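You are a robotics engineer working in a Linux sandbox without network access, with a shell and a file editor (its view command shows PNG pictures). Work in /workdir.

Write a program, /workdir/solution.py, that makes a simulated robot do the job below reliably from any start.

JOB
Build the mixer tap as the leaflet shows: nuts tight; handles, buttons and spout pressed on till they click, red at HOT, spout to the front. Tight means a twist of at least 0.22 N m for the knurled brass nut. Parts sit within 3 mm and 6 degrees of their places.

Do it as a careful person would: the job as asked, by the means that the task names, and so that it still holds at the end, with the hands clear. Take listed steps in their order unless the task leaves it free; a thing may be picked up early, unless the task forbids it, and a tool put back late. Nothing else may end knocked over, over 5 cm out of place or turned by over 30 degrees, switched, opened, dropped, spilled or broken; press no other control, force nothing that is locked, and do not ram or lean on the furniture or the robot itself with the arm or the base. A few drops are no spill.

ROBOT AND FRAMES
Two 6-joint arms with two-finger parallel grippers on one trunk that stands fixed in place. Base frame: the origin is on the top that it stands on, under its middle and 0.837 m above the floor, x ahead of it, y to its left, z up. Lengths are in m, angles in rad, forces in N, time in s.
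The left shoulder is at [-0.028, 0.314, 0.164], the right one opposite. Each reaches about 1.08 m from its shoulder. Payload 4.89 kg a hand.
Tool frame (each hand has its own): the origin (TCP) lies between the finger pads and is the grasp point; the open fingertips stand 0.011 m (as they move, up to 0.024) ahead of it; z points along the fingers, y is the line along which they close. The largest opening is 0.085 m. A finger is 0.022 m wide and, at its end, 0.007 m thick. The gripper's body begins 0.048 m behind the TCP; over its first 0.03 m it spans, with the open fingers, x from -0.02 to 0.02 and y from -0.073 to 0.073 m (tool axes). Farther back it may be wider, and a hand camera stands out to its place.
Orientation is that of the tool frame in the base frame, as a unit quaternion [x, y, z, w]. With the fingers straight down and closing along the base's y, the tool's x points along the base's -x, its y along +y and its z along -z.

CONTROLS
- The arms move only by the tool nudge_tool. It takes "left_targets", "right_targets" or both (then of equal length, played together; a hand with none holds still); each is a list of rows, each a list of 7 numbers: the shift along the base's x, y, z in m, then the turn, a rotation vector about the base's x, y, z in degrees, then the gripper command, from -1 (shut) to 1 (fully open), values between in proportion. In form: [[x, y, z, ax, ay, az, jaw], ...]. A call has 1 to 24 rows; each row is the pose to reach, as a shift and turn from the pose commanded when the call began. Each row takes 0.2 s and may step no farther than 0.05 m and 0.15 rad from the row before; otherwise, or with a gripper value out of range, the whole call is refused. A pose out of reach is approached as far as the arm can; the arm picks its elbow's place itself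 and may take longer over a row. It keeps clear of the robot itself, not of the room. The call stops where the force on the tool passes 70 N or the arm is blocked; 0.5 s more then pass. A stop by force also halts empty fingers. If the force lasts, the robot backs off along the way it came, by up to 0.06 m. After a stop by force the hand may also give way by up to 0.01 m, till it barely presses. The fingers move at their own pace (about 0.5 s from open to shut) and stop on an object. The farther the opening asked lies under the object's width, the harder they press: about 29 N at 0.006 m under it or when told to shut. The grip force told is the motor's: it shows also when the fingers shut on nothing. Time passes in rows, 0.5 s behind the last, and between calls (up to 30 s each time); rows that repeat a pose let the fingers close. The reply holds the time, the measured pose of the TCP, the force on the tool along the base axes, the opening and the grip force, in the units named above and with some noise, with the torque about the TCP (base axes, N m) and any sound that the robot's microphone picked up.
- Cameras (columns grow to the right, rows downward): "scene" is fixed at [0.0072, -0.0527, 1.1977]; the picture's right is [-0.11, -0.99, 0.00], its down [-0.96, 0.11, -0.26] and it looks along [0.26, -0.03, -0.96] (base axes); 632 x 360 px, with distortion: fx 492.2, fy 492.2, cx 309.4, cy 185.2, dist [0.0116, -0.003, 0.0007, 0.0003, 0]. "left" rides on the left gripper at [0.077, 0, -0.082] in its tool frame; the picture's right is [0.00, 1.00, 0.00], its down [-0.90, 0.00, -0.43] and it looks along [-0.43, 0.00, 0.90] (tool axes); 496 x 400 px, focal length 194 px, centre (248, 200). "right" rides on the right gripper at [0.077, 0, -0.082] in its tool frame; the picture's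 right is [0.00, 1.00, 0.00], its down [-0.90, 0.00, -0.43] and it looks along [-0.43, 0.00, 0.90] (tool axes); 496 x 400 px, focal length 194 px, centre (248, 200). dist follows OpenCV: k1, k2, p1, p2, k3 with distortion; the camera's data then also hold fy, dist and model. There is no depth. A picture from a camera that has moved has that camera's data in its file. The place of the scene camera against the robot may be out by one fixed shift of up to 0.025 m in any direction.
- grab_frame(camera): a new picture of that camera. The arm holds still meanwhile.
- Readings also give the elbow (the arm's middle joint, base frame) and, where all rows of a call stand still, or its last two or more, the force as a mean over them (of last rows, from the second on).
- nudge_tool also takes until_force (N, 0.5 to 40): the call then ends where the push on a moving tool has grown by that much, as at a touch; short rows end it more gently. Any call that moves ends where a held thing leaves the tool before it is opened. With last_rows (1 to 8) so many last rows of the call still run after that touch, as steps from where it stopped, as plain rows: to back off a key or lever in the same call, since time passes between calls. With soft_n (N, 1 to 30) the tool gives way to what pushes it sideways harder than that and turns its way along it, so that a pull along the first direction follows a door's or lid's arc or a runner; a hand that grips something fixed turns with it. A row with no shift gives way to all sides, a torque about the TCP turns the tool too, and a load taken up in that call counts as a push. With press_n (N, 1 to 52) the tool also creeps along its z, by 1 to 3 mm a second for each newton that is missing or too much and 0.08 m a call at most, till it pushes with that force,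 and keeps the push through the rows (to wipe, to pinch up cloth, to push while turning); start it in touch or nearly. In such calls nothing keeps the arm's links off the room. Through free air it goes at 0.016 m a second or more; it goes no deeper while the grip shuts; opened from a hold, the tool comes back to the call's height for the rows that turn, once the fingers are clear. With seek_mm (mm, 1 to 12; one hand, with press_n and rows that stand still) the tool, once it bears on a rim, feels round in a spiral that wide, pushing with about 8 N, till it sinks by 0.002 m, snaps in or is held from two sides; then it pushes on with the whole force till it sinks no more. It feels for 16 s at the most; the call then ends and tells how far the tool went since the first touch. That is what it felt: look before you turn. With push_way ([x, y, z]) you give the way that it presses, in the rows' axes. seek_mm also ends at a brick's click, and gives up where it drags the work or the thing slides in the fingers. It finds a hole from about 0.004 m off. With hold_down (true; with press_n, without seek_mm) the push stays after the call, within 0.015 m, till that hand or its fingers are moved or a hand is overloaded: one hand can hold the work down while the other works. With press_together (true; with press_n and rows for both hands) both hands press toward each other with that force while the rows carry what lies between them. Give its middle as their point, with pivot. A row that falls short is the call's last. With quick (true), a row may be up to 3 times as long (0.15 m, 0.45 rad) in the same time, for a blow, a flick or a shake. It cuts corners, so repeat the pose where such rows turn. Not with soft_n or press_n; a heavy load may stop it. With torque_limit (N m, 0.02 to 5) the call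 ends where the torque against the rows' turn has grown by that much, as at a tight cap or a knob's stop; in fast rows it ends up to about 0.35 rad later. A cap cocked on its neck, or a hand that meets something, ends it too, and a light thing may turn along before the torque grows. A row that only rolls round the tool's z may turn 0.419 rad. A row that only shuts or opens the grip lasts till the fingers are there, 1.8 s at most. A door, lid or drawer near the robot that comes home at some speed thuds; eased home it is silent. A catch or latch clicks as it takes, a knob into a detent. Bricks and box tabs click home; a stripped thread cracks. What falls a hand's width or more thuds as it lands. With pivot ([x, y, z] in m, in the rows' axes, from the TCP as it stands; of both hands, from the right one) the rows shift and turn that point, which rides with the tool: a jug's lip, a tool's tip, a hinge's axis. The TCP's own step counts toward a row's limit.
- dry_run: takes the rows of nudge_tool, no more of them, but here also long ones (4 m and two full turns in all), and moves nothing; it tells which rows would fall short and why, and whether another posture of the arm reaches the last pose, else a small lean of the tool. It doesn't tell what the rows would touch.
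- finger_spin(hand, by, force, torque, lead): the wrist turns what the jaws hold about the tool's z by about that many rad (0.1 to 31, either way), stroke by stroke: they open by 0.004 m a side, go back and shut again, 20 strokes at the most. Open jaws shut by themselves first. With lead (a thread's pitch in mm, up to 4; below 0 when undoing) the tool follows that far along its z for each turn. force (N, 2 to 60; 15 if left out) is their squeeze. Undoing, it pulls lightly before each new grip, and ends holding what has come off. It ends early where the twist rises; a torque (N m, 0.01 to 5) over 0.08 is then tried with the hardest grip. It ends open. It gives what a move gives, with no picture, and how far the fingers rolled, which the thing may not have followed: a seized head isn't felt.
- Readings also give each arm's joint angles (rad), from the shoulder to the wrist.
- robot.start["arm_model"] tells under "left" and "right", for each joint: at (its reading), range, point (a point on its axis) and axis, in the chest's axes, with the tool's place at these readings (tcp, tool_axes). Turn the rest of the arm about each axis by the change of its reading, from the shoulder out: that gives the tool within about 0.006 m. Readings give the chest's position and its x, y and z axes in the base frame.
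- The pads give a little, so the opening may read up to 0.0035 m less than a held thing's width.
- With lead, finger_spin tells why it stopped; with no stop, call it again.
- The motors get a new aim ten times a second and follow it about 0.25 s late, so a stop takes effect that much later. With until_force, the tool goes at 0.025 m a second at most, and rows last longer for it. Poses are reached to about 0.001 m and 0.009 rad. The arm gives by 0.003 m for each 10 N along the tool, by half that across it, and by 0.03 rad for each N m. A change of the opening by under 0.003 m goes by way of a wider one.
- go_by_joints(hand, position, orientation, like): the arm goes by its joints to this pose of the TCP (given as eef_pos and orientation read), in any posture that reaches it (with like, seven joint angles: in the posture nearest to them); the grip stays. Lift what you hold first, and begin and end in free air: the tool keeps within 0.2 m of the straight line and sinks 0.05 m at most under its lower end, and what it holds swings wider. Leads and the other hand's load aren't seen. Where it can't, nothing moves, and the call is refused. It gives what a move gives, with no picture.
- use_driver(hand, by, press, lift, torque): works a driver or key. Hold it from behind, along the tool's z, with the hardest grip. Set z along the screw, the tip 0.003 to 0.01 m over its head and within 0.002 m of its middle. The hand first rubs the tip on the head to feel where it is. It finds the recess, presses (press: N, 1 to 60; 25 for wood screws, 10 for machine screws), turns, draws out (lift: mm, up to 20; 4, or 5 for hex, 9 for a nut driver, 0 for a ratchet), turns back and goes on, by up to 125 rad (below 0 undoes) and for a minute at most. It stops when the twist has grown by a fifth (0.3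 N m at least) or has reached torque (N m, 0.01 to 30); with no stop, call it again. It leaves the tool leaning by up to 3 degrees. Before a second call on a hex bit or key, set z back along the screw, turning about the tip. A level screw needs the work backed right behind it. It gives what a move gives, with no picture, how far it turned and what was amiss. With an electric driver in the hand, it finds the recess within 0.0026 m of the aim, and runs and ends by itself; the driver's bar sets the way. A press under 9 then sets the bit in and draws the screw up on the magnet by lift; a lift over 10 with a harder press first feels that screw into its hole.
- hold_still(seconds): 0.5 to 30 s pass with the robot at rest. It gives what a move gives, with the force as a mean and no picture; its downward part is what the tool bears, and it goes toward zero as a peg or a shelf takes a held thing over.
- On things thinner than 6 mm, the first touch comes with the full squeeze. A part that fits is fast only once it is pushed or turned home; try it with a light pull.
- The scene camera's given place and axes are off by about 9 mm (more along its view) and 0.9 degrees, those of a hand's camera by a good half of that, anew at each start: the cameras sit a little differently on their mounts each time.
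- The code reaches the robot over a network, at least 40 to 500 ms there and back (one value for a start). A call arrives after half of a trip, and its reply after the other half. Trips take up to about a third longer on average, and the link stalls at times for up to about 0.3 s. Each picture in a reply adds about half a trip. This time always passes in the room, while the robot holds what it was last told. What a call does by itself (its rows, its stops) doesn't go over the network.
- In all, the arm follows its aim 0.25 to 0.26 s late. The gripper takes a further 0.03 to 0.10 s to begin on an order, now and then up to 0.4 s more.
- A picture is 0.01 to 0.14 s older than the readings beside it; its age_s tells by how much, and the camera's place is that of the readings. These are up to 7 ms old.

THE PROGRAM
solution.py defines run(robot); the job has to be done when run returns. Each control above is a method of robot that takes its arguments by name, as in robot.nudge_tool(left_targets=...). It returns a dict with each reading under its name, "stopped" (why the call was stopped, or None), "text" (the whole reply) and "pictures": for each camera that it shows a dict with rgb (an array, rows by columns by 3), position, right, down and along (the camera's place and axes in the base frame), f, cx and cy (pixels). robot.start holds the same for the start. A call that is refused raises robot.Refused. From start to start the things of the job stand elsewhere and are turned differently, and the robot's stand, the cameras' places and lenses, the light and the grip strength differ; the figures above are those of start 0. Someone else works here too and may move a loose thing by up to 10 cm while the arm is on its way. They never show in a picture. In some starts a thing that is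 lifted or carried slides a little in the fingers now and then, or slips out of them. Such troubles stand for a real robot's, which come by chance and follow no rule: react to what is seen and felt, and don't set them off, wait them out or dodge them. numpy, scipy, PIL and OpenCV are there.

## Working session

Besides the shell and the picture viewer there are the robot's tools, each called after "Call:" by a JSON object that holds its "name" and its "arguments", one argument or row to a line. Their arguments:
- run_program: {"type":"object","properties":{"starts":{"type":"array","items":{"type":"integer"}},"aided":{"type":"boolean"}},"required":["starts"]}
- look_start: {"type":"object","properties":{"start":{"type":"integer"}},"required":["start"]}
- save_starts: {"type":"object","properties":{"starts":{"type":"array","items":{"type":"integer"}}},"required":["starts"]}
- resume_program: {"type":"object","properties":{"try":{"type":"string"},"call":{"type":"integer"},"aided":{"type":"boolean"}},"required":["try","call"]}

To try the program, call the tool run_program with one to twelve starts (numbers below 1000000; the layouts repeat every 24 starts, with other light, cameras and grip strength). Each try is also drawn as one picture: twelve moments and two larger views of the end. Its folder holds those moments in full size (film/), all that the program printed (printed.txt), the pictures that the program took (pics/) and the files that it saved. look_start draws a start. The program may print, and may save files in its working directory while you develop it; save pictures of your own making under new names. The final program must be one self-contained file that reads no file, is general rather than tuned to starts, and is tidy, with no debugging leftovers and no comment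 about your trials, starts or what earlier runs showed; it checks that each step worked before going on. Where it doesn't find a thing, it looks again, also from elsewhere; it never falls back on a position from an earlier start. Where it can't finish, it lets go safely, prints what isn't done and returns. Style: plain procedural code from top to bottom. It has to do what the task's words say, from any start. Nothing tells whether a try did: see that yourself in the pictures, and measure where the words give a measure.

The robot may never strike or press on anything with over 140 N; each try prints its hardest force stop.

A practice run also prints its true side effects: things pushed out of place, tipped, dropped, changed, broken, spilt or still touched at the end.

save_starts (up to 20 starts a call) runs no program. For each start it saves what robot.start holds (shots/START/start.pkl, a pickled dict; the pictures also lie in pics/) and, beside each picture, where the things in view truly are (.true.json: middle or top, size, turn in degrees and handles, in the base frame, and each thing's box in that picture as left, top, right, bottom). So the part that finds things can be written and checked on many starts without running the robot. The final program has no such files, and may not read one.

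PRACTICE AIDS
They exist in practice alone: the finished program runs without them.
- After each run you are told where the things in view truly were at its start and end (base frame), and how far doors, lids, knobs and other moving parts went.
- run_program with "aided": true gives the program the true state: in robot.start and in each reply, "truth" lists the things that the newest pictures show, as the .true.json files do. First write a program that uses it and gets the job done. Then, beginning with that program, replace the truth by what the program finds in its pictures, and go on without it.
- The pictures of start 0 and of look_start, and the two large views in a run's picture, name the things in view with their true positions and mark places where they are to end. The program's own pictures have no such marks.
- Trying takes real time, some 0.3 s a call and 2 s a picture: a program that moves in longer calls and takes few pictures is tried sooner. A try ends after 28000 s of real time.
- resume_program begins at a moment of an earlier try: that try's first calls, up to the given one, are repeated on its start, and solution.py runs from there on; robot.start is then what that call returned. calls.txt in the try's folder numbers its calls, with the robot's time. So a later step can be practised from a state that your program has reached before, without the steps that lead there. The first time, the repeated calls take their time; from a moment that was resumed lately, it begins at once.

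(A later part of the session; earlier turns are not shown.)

View /workdir/v/a.png

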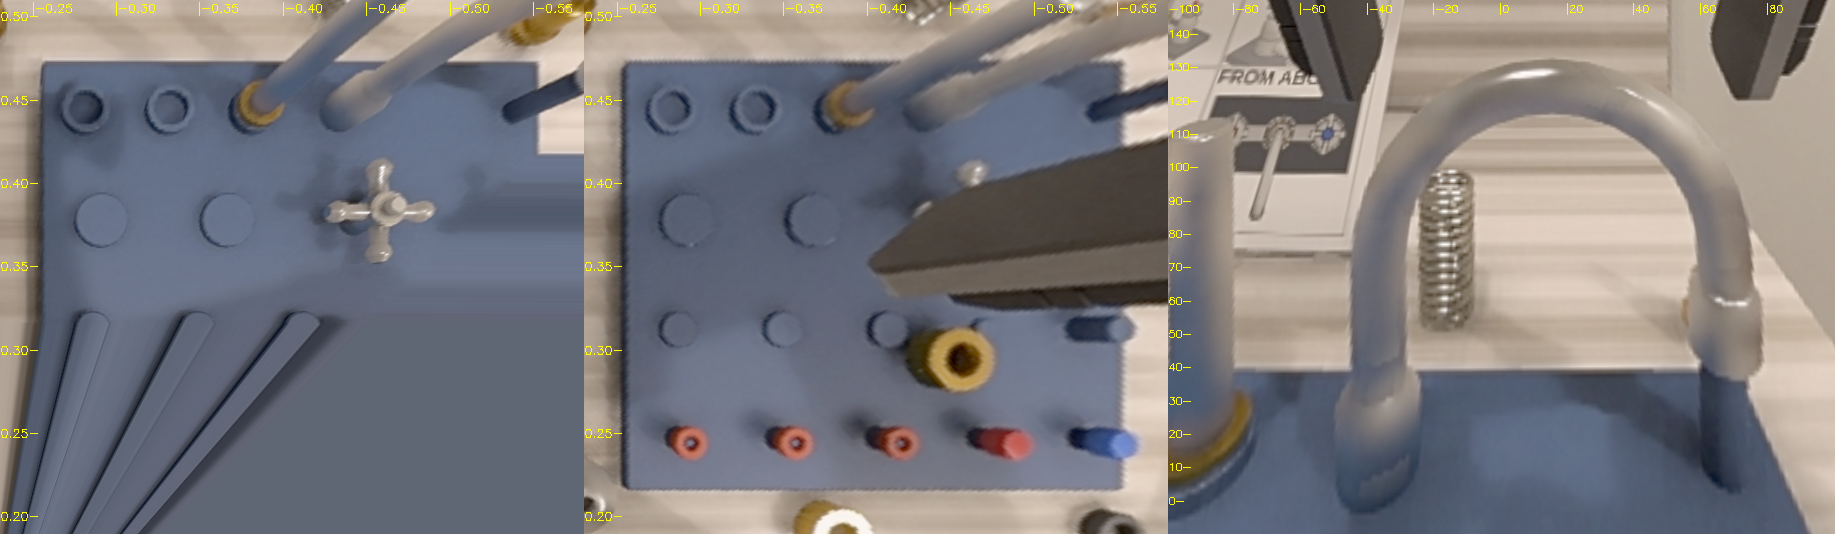

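```bash
cd /workdir
mkdir -p old && mv src old/src1 && mkdir src && cat > src/a_head.py <<'E'
"""Builds the two-handle mixer tap in the order of its leaflet."""
import itertools

import cv2
import numpy as np
from scipy.ndimage import maximum_filter
from scipy.optimize import least_squares
from scipy.spatial.distance import cdist
from scipy.spatial.transform import Rotation

MM = 0.001
DEG = np.pi / 180
EX, EY, UP = np.eye(3)
HANDS = ("left", "right")


class Trouble(Exception):
    """A step did not work; it may be tried again."""


def length(v):
    return np.linalg.norm(v, axis=-1)


def unit(v):
    return v / (length(v)[..., None] + 1e-12)


def dot(a, b):
    return (a * b).sum(-1)


def wrap(angle, period=2 * np.pi):
    return (angle + period / 2) % period - period / 2


def turn(vector):
    return Rotation.from_rotvec(vector).as_matrix()


def turn_between(start, end):
    return Rotation.from_matrix(end @ start.T).as_rotvec()


def heading(angle):
    return np.stack([np.cos(angle), np.sin(angle), 0.0 * angle], -1)


def bearing(v):
    return np.arctan2(v[..., 1], v[..., 0])


def level(v):
    return v * [1, 1, 0]


def frame_about(axis):
    """The axes that the shortest turn from upright to this axis gives."""
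    hinge = np.cross(UP, axis)
    return turn(unit(hinge if length(hinge) > 1e-6 else EX) * np.arccos(np.clip(axis[2], -1, 1)))


def tilt_of(axes):
    return np.arccos(np.clip(axes[2, 2], -1, 1))


def pointing(yaw, lean=0.0):
    """Tool axes: fingers down, leaning toward the yaw; the camera is on the far side from it."""
    ahead, lean = heading(np.asarray(yaw, float)), np.asarray(lean, float)[..., None]
    x, z = -ahead * np.cos(lean) - UP * np.sin(lean), ahead * np.sin(lean) - UP * np.cos(lean)
    return np.stack([x, np.cross(z, x), z], -1)


def ring(radius, height, count):
    return radius * heading(np.arange(count) * 2 * np.pi / count) + height * UP
E
cat > src/b_robot.py <<'E'

# ---------------------------------------------------------------- the robot's build

SIDE = {"left": -1, "right": 1}
UPPER_ARM, FOREARM, WRIST_OUT, WRIST_ACROSS, HAND_LENGTH = 0.425, 0.392, 0.1, 0.134, 0.242
JOINT_LOW, JOINT_HIGH = np.array([[-2.94, -1.6, 0.35, -1.1, 0.35, -3.0], [2.94, 1.9, 2.8, 4.7, 2.8, 3.0]])
FULL_OPENING = 0.085
PAD_LENGTH, PAD_HALF_WIDTH = 0.0375, 0.011


def arm_base(hand):
    return np.array([0.06, -0.42 * SIDE[hand], 0.164])


def arm_chain(hand, joints):
    """The places of an arm's joints, from its foot to the TCP, and the tool's axes."""
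    side, (swing, shoulder, elbow, wrist, bend, roll) = SIDE[hand], np.moveaxis(joints, -1, 0)[..., None]
    ahead = heading(side * swing[..., 0])
    across = side * np.cross(UP, ahead)
    slope = shoulder + elbow - wrist
    out, below = np.cos(slope) * ahead - np.sin(slope) * UP, -np.sin(slope) * ahead - np.cos(slope) * UP
    z = np.sin(bend) * below + np.cos(bend) * across
    x = -np.cos(roll) * out - side * np.sin(roll) * np.cross(z, out)
    links = [arm_base(hand) + 0 * ahead, 0.138 * across, UPPER_ARM * (np.sin(shoulder) * ahead + np.cos(shoulder) * UP),
             -0.131 * across, FOREARM * (np.sin(shoulder + elbow) * ahead + np.cos(shoulder + elbow) * UP),
             0.127 * across, WRIST_OUT * out, HAND_LENGTH * z]
    return np.cumsum(np.stack(links, -2), -2), np.stack([x, np.cross(z, x), z], -1)


def tool_pose(hand, joints):
    chain, tool = arm_chain(hand, joints)
    return chain[..., -1, :], tool


def joints_for(hand, tcp, tool):
    """Joint angles, elbow up, for these tool poses; not a number where the arm can't take the pose."""
    side, z = SIDE[hand], tool[..., 2]
    wrist = tcp - HAND_LENGTH * z - arm_base(hand)
    with np.errstate(invalid="ignore"):
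        swing = wrap(bearing(wrist) - side * np.arcsin(WRIST_ACROSS / length(level(wrist))))
        ahead = heading(swing)
        across = side * np.cross(UP, ahead)
        below = unit(z - dot(z, across)[..., None] * across)
        out = side * np.cross(below, across)
        reach = wrist - WRIST_OUT * out
        far, high = dot(reach, ahead), reach[..., 2]
        elbow = np.arccos((far ** 2 + high ** 2 - UPPER_ARM ** 2 - FOREARM ** 2) / (2 * UPPER_ARM * FOREARM))
    shoulder = np.arctan2(far, high) - np.arctan2(FOREARM * np.sin(elbow), UPPER_ARM + FOREARM * np.cos(elbow))
    slope = np.arctan2(-out[..., 2], dot(out, ahead))
    roll = np.arctan2(-side * dot(tool[..., 0], np.cross(z, out)), -dot(tool[..., 0], out))
    joints = np.stack([side * swing, shoulder, elbow, wrap(shoulder + elbow - slope - 1.8) + 1.8,
                       np.arctan2(dot(z, below), dot(z, across)), roll + 0 * swing], -1)
    return np.where(((joints > JOINT_LOW) & (joints < JOINT_HIGH)).all(-1, keepdims=True), joints, np.nan)


def tip_reach(width):
    """How far the fingertips stand ahead of the TCP at this opening."""
    return 0.024 - 0.0565 + np.sqrt(0.0565 ** 2 - (width / 2 - 0.0065) ** 2)


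def hand_boxes(width):
    """Low and high corners, in the tool frame, of boxes round the hand's +y half: six of the gripper, three behind."""
    half, tip = width / 2 / MM, tip_reach(width) / MM
    boxes = np.array([(-11, 11, half, half + 7, tip - 38, tip), (-10, 10, half + 7, half + 13, tip - 42, tip - 6),
                      (-14, 14, half, half + 22, tip - 52, tip - 39), (-18, 18, half * 0.8, half + 33, tip - 66, tip - 46),
                      (-19, 19, half * 0.4, min(half + 45, 73), -95, tip - 66), (-20, 20, 0, 30, -100, -49),
                      (-55, -32, 0, 16, -122, -82), (63, 99, 0, 14, -117, -83), (36, 70, 0, 6, -122, -102)]) * MM
    return boxes[:, 0::2], boxes[:, 1::2]


def hand_corners(width):
    low, high = hand_boxes(width)
    corners = np.concatenate([low + (high - low) * pick for pick in itertools.product((0, 0.5, 1), (0, 1), (0, 1))])
    return np.concatenate([corners, corners * [1, -1, 1]])


# Balls along the arm: the link of the chain, how far along it, the radius.
ARM_BALLS = np.array([(link, along, radius) for link, first, last, count, radius in
                      [(0, 0, 1.15, 4, 0.064), (1, 0.12, 1, 9, 0.058), (2, -0.15, 1, 3, 0.06), (3, 0.12, 1, 9, 0.046),
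                       (4, -0.1, 1.1, 4, 0.046), (5, -0.2, 1.1, 4, 0.046), (6, -0.05, 0.52, 6, 0.042)]
                      for along in np.linspace(first, last, count)])
INNER_ARM, WRIST = ARM_BALLS[:, 0] < 2, ARM_BALLS[:, 0] > 3


def arm_balls(chain):
    link = ARM_BALLS[:, 0].astype(int)
    return chain[..., link, :] + ARM_BALLS[:, 1:2] * (chain[..., link + 1, :] - chain[..., link, :])


def trunk_balls():
    """The arms' feet and the camera's pole between them, as rows of x, y, z and radius."""
    feet = [(*arm_base(hand)[:2], z, r) for hand in HANDS for z, r in ((0, 0.08), (0.035, 0.076), (0.07, 0.068), (0.115, 0.064))]
    pole = [(0.02, 0, z, 0.068) for z in (0.01, 0.05, 0.09)] + [(-0.01, 0, z, 0.04) for z in np.arange(0.15, 0.8, 0.04)]
    return np.array(feet + pole)


def gap_to_boxes(points, low, high):
    """Distances from points (..., 3) to boxes; below zero inside."""
    beyond = np.maximum(low - points[..., None, :], points[..., None, :] - high)
    return length(np.maximum(beyond, 0)) + np.minimum(beyond.max(-1), 0)


def hand_gap(tcp, tool, width, balls, boxes=slice(None)):
    """For each tool pose, the least distance from the hand's boxes to the balls (x, y, z, radius)."""
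    local = np.einsum("nmi,nij->nmj", balls[..., :3] - tcp[:, None], tool)
    local[..., 1] = abs(local[..., 1])
    pose, ball = np.nonzero(length(local - [0.02, 0, -0.055]) - balls[..., 3] < 0.135)
    low, high = hand_boxes(width)
    gaps = np.full(len(tcp), 0.03)
    radii = np.broadcast_to(balls[..., 3], local.shape[:2])[pose, ball]
    np.minimum.at(gaps, pose, gap_to_boxes(local[pose, ball], low[boxes], high[boxes]).min(-1, initial=1) - radii)
    return gaps


def ball_gap(centres, radii, balls):
    """For each set of centres (n, m, 3), the least distance from its balls to the other balls."""
    if not len(balls):
        return np.ones(len(centres))
    gaps = (cdist(centres.reshape(-1, 3), balls[:, :3]) - balls[:, 3]).min(1)
    return (gaps.reshape(centres.shape[:2]) - radii).min(1)


def robot_gap(hand, joints, width, other_joints):
    """For each posture, how near the arm comes to itself, to the trunk and to the other arm."""
    chain, tool = arm_chain(hand, joints)
    balls, radii = arm_balls(chain), ARM_BALLS[:, 2]
    other_chain, other_tool = arm_chain(HANDS[hand == "left"], other_joints)
    other_hand = other_chain[-1] + hand_corners(FULL_OPENING)[::2] @ other_tool.T
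    fixed = np.vstack([trunk_balls(), np.column_stack([arm_balls(other_chain), radii]),
                       np.column_stack([other_hand, np.full(len(other_hand), 0.012)])])
    own = np.concatenate([balls, np.broadcast_to(radii[:, None], balls.shape[:2] + (1,))], -1)[:, ARM_BALLS[:, 0] < 4]
    folded = length(balls[:, WRIST, None] - balls[:, None, INNER_ARM]) - radii[WRIST, None] - radii[INNER_ARM]
    beyond_shoulder = ARM_BALLS[:, 0] > 1
    return np.min([ball_gap(balls[:, beyond_shoulder], radii[beyond_shoulder], fixed), folded.min((1, 2)),
                   hand_gap(chain[:, -1], tool, width, fixed), hand_gap(chain[:, -1], tool, width, own)], 0)
E
cat > dev0.py <<'E'
import glob,pickle,sys,time,re
exec(''.join(open(f).read() for f in sorted(glob.glob('src/[a-z]_*.py'))))
np.set_printoptions(suppress=True,linewidth=200,precision=3)
def load(f): return pickle.load(open(f,'rb'))
E
cat > t2.py <<'E'
from dev0 import *
P=load('runs/024_start0/probes.pk')
six=lambda q:np.delete(np.array(q),2,-1)
ok=[];bad=[]
t=time.time()
for p in P:
    if 'at its end' in p['text']: continue
    Q=six(p['Q']); tcp,R=tool_pose(p['h'],Q); q2=joints_for(p['h'],tcp,R)
    assert np.nanmax(abs(q2-Q),initial=0)<1e-6,(Q,q2)
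    g=robot_gap(p['h'],Q,p['w'],six(p['other']))
    m=re.search(r'\(row (\d+).*short by ([\d.]+) m',p['text'])
    if m:
        r=int(m[1])-1; bad.append((g[r],float(m[2]),p['h'],tcp[r],Q[r],'other' in p['text'][:110] and 'other arm' in p['text'])); ok+=[(x,p['h'],a,q) for x,a,q in zip(g[:r],tcp,Q)]
    else: ok+=[(x,p['h'],a,q) for x,a,q in zip(g,tcp,Q)]
print(time.time()-t)
bad.sort(key=lambda b:-b[0]); ok.sort(key=lambda b:b[0])
print(len(bad),'bad, highest gaps'); [print('%.3f'%b[0],*b[1:]) for b in bad[:14]]
print(np.percentile([b[0] for b in bad],[10,25,50,75,90]))
print('ok, lowest'); [print('%.3f'%b[0],*b[1:]) for b in ok[:8]]
print(np.histogram([b[0] for b in ok],[-1,-.02,-.01,0,.005,.01,.015,.02,.029,1])[0])
E
python3 t2.py
```

```text
2.4681224822998047
124 bad, highest gaps
0.030 0.023 right [ 0.157 -0.57   0.036] [-1.323 -0.172  2.601  1.96   1.891  2.375] False
0.024 0.016 right [ 0.185 -0.454  0.1  ] [-0.889 -0.479  2.554  1.508  1.813  2.781] False
0.019 0.004 right [ 0.204 -0.323  0.212] [-0.291 -1.069  2.42   1.351  1.57  -2.352] False
0.018 0.004 right [ 0.252 -0.29   0.043] [-0.019 -0.536  2.781  2.245  1.57  -1.959] False
0.018 0.005 right [ 0.182 -0.668  0.038] [-2.201 -0.437  2.789  2.041  1.095  0.871] False
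0.018 0.012 right [ 0.092 -0.246  0.2  ] [ 0.527 -1.06   2.451  1.391  1.571  1.208] False
0.018 0.005 right [ 0.221 -0.254  0.043] [ 0.181 -0.54   2.782  2.242  1.57   0.712] False
0.017 0.005 right [ 0.134 -0.297  0.2  ] [ 0.318 -0.804  2.378  1.266  1.738  2.661] False
0.016 0.005 right [ 0.182 -0.636  0.025] [-1.628 -0.361  2.782  2.421  1.571 -0.969] False
0.016 0.009 right [ 0.197 -0.238  0.043] [ 0.297 -0.566  2.788  2.222  1.57   0.771] False
0.016 0.006 right [ 0.235 -0.498  0.137] [-1.453 -0.69   2.506  1.374  1.442  0.181] False
0.015 0.009 right [ 0.239 -0.37   0.113] [ 0.217 -0.817  2.793  2.152  2.105  1.127] False
0.015 0.006 left [ 0.111 -0.297  0.059] [ 1.148  0.696  1.426  1.976  1.08  -1.596] False
0.015 0.008 right [ 0.221 -0.151  0.024] [0.941 0.187 2.788 3.323 2.021 0.795] False
[-0.049 -0.015 -0.     0.009  0.015]
ok, lowest
-0.066 left [ 0.198 -0.298  0.207] [1.287 1.047 0.309 0.859 1.843 2.45 ]
-0.061 left [ 0.262 -0.463  0.075] [1.26  1.093 0.656 1.923 1.805 0.735]
-0.061 right [ 0.243 -0.443  0.2  ] [-0.94  -1.016  2.448  1.432  1.571  1.49 ]
-0.058 left [ 0.239 -0.475  0.046] [1.265 0.999 1.091 2.632 1.719 0.2  ]
-0.056 right [ 0.236 -0.461  0.237] [-1.066 -1.013  2.353  1.341  1.57  -1.358]
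-0.054 left [ 0.278 -0.449  0.025] [1.268 1.298 0.332 1.604 1.919 1.648]
-0.053 left [ 0.263 -0.409  0.072] [1.252 0.987 0.845 1.91  1.851 1.049]
-0.053 left [ 0.217 -0.505  0.025] [ 1.236  1.114  0.8    2.253  1.483 -0.245]
[ 100   47   70   33   48   53   64  154 4326]
```

```bash
cd /workdir && ls && wc -l src/* old/src1/*
```

```text
calib.py
dev.py
dev0.py
e1.py
e2.py
e3.py
e4.py
e5.py
e6.py
e7.py
e8.py
e9.py
explib.py
geo.py
kin.py
layouts.pkl
layouts.py
mk.sh
old
pics
rect.py
runs
sheet.py
shots
solution.py
src
start0
t1.py
t2.py
t3.py
t_cal.py
truthlist.py
v
   75 src/a_head.py
  135 src/b_robot.py
   44 old/src1/a_head.py
   17 old/src1/b_shapes.py
  105 old/src1/c_cam.py
  114 old/src1/d_fit.py
  490 total
```

```bash
cd /workdir && cat src/a_head.py src/b_robot.py dev0.py t2.py
```

```text
"""Builds the two-handle mixer tap in the order of its leaflet."""
import itertools

import cv2
import numpy as np
from scipy.ndimage import maximum_filter
from scipy.optimize import least_squares
from scipy.spatial.distance import cdist
from scipy.spatial.transform import Rotation

MM = 0.001
DEG = np.pi / 180
EX, EY, UP = np.eye(3)
HANDS = ("left", "right")


class Trouble(Exception):
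    """A step did not work; it may be tried again."""


def length(v):
    return np.linalg.norm(v, axis=-1)


def unit(v):
    return v / (length(v)[..., None] + 1e-12)


def dot(a, b):
    return (a * b).sum(-1)


def wrap(angle, period=2 * np.pi):
    return (angle + period / 2) % period - period / 2


def turn(vector):
    return Rotation.from_rotvec(vector).as_matrix()


def turn_between(start, end):
    return Rotation.from_matrix(end @ start.T).as_rotvec()


def heading(angle):
    return np.stack([np.cos(angle), np.sin(angle), 0.0 * angle], -1)


def bearing(v):
    return np.arctan2(v[..., 1], v[..., 0])


def level(v):
    return v * [1, 1, 0]


def frame_about(axis):
    """The axes that the shortest turn from upright to this axis gives."""
    hinge = np.cross(UP, axis)
    return turn(unit(hinge if length(hinge) > 1e-6 else EX) * np.arccos(np.clip(axis[2], -1, 1)))


def tilt_of(axes):
    return np.arccos(np.clip(axes[2, 2], -1, 1))


def pointing(yaw, lean=0.0):
    """Tool axes: fingers down, leaning toward the yaw; the camera is on the far side from it."""
    ahead, lean = heading(np.asarray(yaw, float)), np.asarray(lean, float)[..., None]
    x, z = -ahead * np.cos(lean) - UP * np.sin(lean), ahead * np.sin(lean) - UP * np.cos(lean)
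    return np.stack([x, np.cross(z, x), z], -1)


def ring(radius, height, count):
    return radius * heading(np.arange(count) * 2 * np.pi / count) + height * UP

# ---------------------------------------------------------------- the robot's build

SIDE = {"left": -1, "right": 1}
UPPER_ARM, FOREARM, WRIST_OUT, WRIST_ACROSS, HAND_LENGTH = 0.425, 0.392, 0.1, 0.134, 0.242
JOINT_LOW, JOINT_HIGH = np.array([[-2.94, -1.6, 0.35, -1.1, 0.35, -3.0], [2.94, 1.9, 2.8, 4.7, 2.8, 3.0]])
FULL_OPENING = 0.085
PAD_LENGTH, PAD_HALF_WIDTH = 0.0375, 0.011


def arm_base(hand):
    return np.array([0.06, -0.42 * SIDE[hand], 0.164])


def arm_chain(hand, joints):
    """The places of an arm's joints, from its foot to the TCP, and the tool's axes."""
    side, (swing, shoulder, elbow, wrist, bend, roll) = SIDE[hand], np.moveaxis(joints, -1, 0)[..., None]
    ahead = heading(side * swing[..., 0])
    across = side * np.cross(UP, ahead)
    slope = shoulder + elbow - wrist
    out, below = np.cos(slope) * ahead - np.sin(slope) * UP, -np.sin(slope) * ahead - np.cos(slope) * UP
    z = np.sin(bend) * below + np.cos(bend) * across
    x = -np.cos(roll) * out - side * np.sin(roll) * np.cross(z, out)
    links = [arm_base(hand) + 0 * ahead, 0.138 * across, UPPER_ARM * (np.sin(shoulder) * ahead + np.cos(shoulder) * UP),
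             -0.131 * across, FOREARM * (np.sin(shoulder + elbow) * ahead + np.cos(shoulder + elbow) * UP),
             0.127 * across, WRIST_OUT * out, HAND_LENGTH * z]
    return np.cumsum(np.stack(links, -2), -2), np.stack([x, np.cross(z, x), z], -1)


def tool_pose(hand, joints):
    chain, tool = arm_chain(hand, joints)
    return chain[..., -1, :], tool


def joints_for(hand, tcp, tool):
    """Joint angles, elbow up, for these tool poses; not a number where the arm can't take the pose."""
    side, z = SIDE[hand], tool[..., 2]
    wrist = tcp - HAND_LENGTH * z - arm_base(hand)
    with np.errstate(invalid="ignore"):
        swing = wrap(bearing(wrist) - side * np.arcsin(WRIST_ACROSS / length(level(wrist))))
        ahead = heading(swing)
        across = side * np.cross(UP, ahead)
        below = unit(z - dot(z, across)[..., None] * across)
        out = side * np.cross(below, across)
        reach = wrist - WRIST_OUT * out
        far, high = dot(reach, ahead), reach[..., 2]
        elbow = np.arccos((far ** 2 + high ** 2 - UPPER_ARM ** 2 - FOREARM ** 2) / (2 * UPPER_ARM * FOREARM))
    shoulder = np.arctan2(far, high) - np.arctan2(FOREARM * np.sin(elbow), UPPER_ARM + FOREARM * np.cos(elbow))
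    slope = np.arctan2(-out[..., 2], dot(out, ahead))
    roll = np.arctan2(-side * dot(tool[..., 0], np.cross(z, out)), -dot(tool[..., 0], out))
    joints = np.stack([side * swing, shoulder, elbow, wrap(shoulder + elbow - slope - 1.8) + 1.8,
                       np.arctan2(dot(z, below), dot(z, across)), roll + 0 * swing], -1)
    return np.where(((joints > JOINT_LOW) & (joints < JOINT_HIGH)).all(-1, keepdims=True), joints, np.nan)


def tip_reach(width):
    """How far the fingertips stand ahead of the TCP at this opening."""
    return 0.024 - 0.0565 + np.sqrt(0.0565 ** 2 - (width / 2 - 0.0065) ** 2)


def hand_boxes(width):
    """Low and high corners, in the tool frame, of boxes round the hand's +y half: six of the gripper, three behind."""
    half, tip = width / 2 / MM, tip_reach(width) / MM
    boxes = np.array([(-11, 11, half, half + 7, tip - 38, tip), (-10, 10, half + 7, half + 13, tip - 42, tip - 6),
                      (-14, 14, half, half + 22, tip - 52, tip - 39), (-18, 18, half * 0.8, half + 33, tip - 66, tip - 46),
                      (-19, 19, half * 0.4, min(half + 45, 73), -95, tip - 66), (-20, 20, 0, 30, -100, -49),
                      (-55, -32, 0, 16, -122, -82), (63, 99, 0, 14, -117, -83), (36, 70, 0, 6, -122, -102)]) * MM
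    return boxes[:, 0::2], boxes[:, 1::2]


def hand_corners(width):
    low, high = hand_boxes(width)
    corners = np.concatenate([low + (high - low) * pick for pick in itertools.product((0, 0.5, 1), (0, 1), (0, 1))])
    return np.concatenate([corners, corners * [1, -1, 1]])


# Balls along the arm: the link of the chain, how far along it, the radius.
ARM_BALLS = np.array([(link, along, radius) for link, first, last, count, radius in
                      [(0, 0, 1.15, 4, 0.064), (1, 0.12, 1, 9, 0.058), (2, -0.15, 1, 3, 0.06), (3, 0.12, 1, 9, 0.046),
                       (4, -0.1, 1.1, 4, 0.046), (5, -0.2, 1.1, 4, 0.046), (6, -0.05, 0.52, 6, 0.042)]
                      for along in np.linspace(first, last, count)])
INNER_ARM, WRIST = ARM_BALLS[:, 0] < 2, ARM_BALLS[:, 0] > 3


def arm_balls(chain):
    link = ARM_BALLS[:, 0].astype(int)
    return chain[..., link, :] + ARM_BALLS[:, 1:2] * (chain[..., link + 1, :] - chain[..., link, :])


def trunk_balls():
    """The arms' feet and the camera's pole between them, as rows of x, y, z and radius."""
    feet = [(*arm_base(hand)[:2], z, r) for hand in HANDS for z, r in ((0, 0.08), (0.035, 0.076), (0.07, 0.068), (0.115, 0.064))]
    pole = [(0.02, 0, z, 0.068) for z in (0.01, 0.05, 0.09)] + [(-0.01, 0, z, 0.04) for z in np.arange(0.15, 0.8, 0.04)]
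    return np.array(feet + pole)


def gap_to_boxes(points, low, high):
    """Distances from points (..., 3) to boxes; below zero inside."""
    beyond = np.maximum(low - points[..., None, :], points[..., None, :] - high)
    return length(np.maximum(beyond, 0)) + np.minimum(beyond.max(-1), 0)


def hand_gap(tcp, tool, width, balls, boxes=slice(None)):
    """For each tool pose, the least distance from the hand's boxes to the balls (x, y, z, radius)."""
    local = np.einsum("nmi,nij->nmj", balls[..., :3] - tcp[:, None], tool)
    local[..., 1] = abs(local[..., 1])
    pose, ball = np.nonzero(length(local - [0.02, 0, -0.055]) - balls[..., 3] < 0.135)
    low, high = hand_boxes(width)
    gaps = np.full(len(tcp), 0.03)
    radii = np.broadcast_to(balls[..., 3], local.shape[:2])[pose, ball]
    np.minimum.at(gaps, pose, gap_to_boxes(local[pose, ball], low[boxes], high[boxes]).min(-1, initial=1) - radii)
    return gaps


def ball_gap(centres, radii, balls):
    """For each set of centres (n, m, 3), the least distance from its balls to the other balls."""
    if not len(balls):
        return np.ones(len(centres))
    gaps = (cdist(centres.reshape(-1, 3), balls[:, :3]) - balls[:, 3]).min(1)
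    return (gaps.reshape(centres.shape[:2]) - radii).min(1)


def robot_gap(hand, joints, width, other_joints):
    """For each posture, how near the arm comes to itself, to the trunk and to the other arm."""
    chain, tool = arm_chain(hand, joints)
    balls, radii = arm_balls(chain), ARM_BALLS[:, 2]
    other_chain, other_tool = arm_chain(HANDS[hand == "left"], other_joints)
    other_hand = other_chain[-1] + hand_corners(FULL_OPENING)[::2] @ other_tool.T
    fixed = np.vstack([trunk_balls(), np.column_stack([arm_balls(other_chain), radii]),
                       np.column_stack([other_hand, np.full(len(other_hand), 0.012)])])
    own = np.concatenate([balls, np.broadcast_to(radii[:, None], balls.shape[:2] + (1,))], -1)[:, ARM_BALLS[:, 0] < 4]
    folded = length(balls[:, WRIST, None] - balls[:, None, INNER_ARM]) - radii[WRIST, None] - radii[INNER_ARM]
    beyond_shoulder = ARM_BALLS[:, 0] > 1
    return np.min([ball_gap(balls[:, beyond_shoulder], radii[beyond_shoulder], fixed), folded.min((1, 2)),
                   hand_gap(chain[:, -1], tool, width, fixed), hand_gap(chain[:, -1], tool, width, own)], 0)
import glob,pickle,sys,time,re
exec(''.join(open(f).read() for f in sorted(glob.glob('src/[a-z]_*.py'))))
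np.set_printoptions(suppress=True,linewidth=200,precision=3)
def load(f): return pickle.load(open(f,'rb'))
from dev0 import *
P=load('runs/024_start0/probes.pk')
six=lambda q:np.delete(np.array(q),2,-1)
ok=[];bad=[]
t=time.time()
for p in P:
    if 'at its end' in p['text']: continue
    Q=six(p['Q']); tcp,R=tool_pose(p['h'],Q); q2=joints_for(p['h'],tcp,R)
    assert np.nanmax(abs(q2-Q),initial=0)<1e-6,(Q,q2)
    g=robot_gap(p['h'],Q,p['w'],six(p['other']))
    m=re.search(r'\(row (\d+).*short by ([\d.]+) m',p['text'])
    if m:
        r=int(m[1])-1; bad.append((g[r],float(m[2]),p['h'],tcp[r],Q[r],'other' in p['text'][:110] and 'other arm' in p['text'])); ok+=[(x,p['h'],a,q) for x,a,q in zip(g[:r],tcp,Q)]
    else: ok+=[(x,p['h'],a,q) for x,a,q in zip(g,tcp,Q)]
print(time.time()-t)
bad.sort(key=lambda b:-b[0]); ok.sort(key=lambda b:b[0])
print(len(bad),'bad, highest gaps'); [print('%.3f'%b[0],*b[1:]) for b in bad[:14]]
print(np.percentile([b[0] for b in bad],[10,25,50,75,90]))
print('ok, lowest'); [print('%.3f'%b[0],*b[1:]) for b in ok[:8]]
print(np.histogram([b[0] for b in ok],[-1,-.02,-.01,0,.005,.01,.015,.02,.029,1])[0])
```

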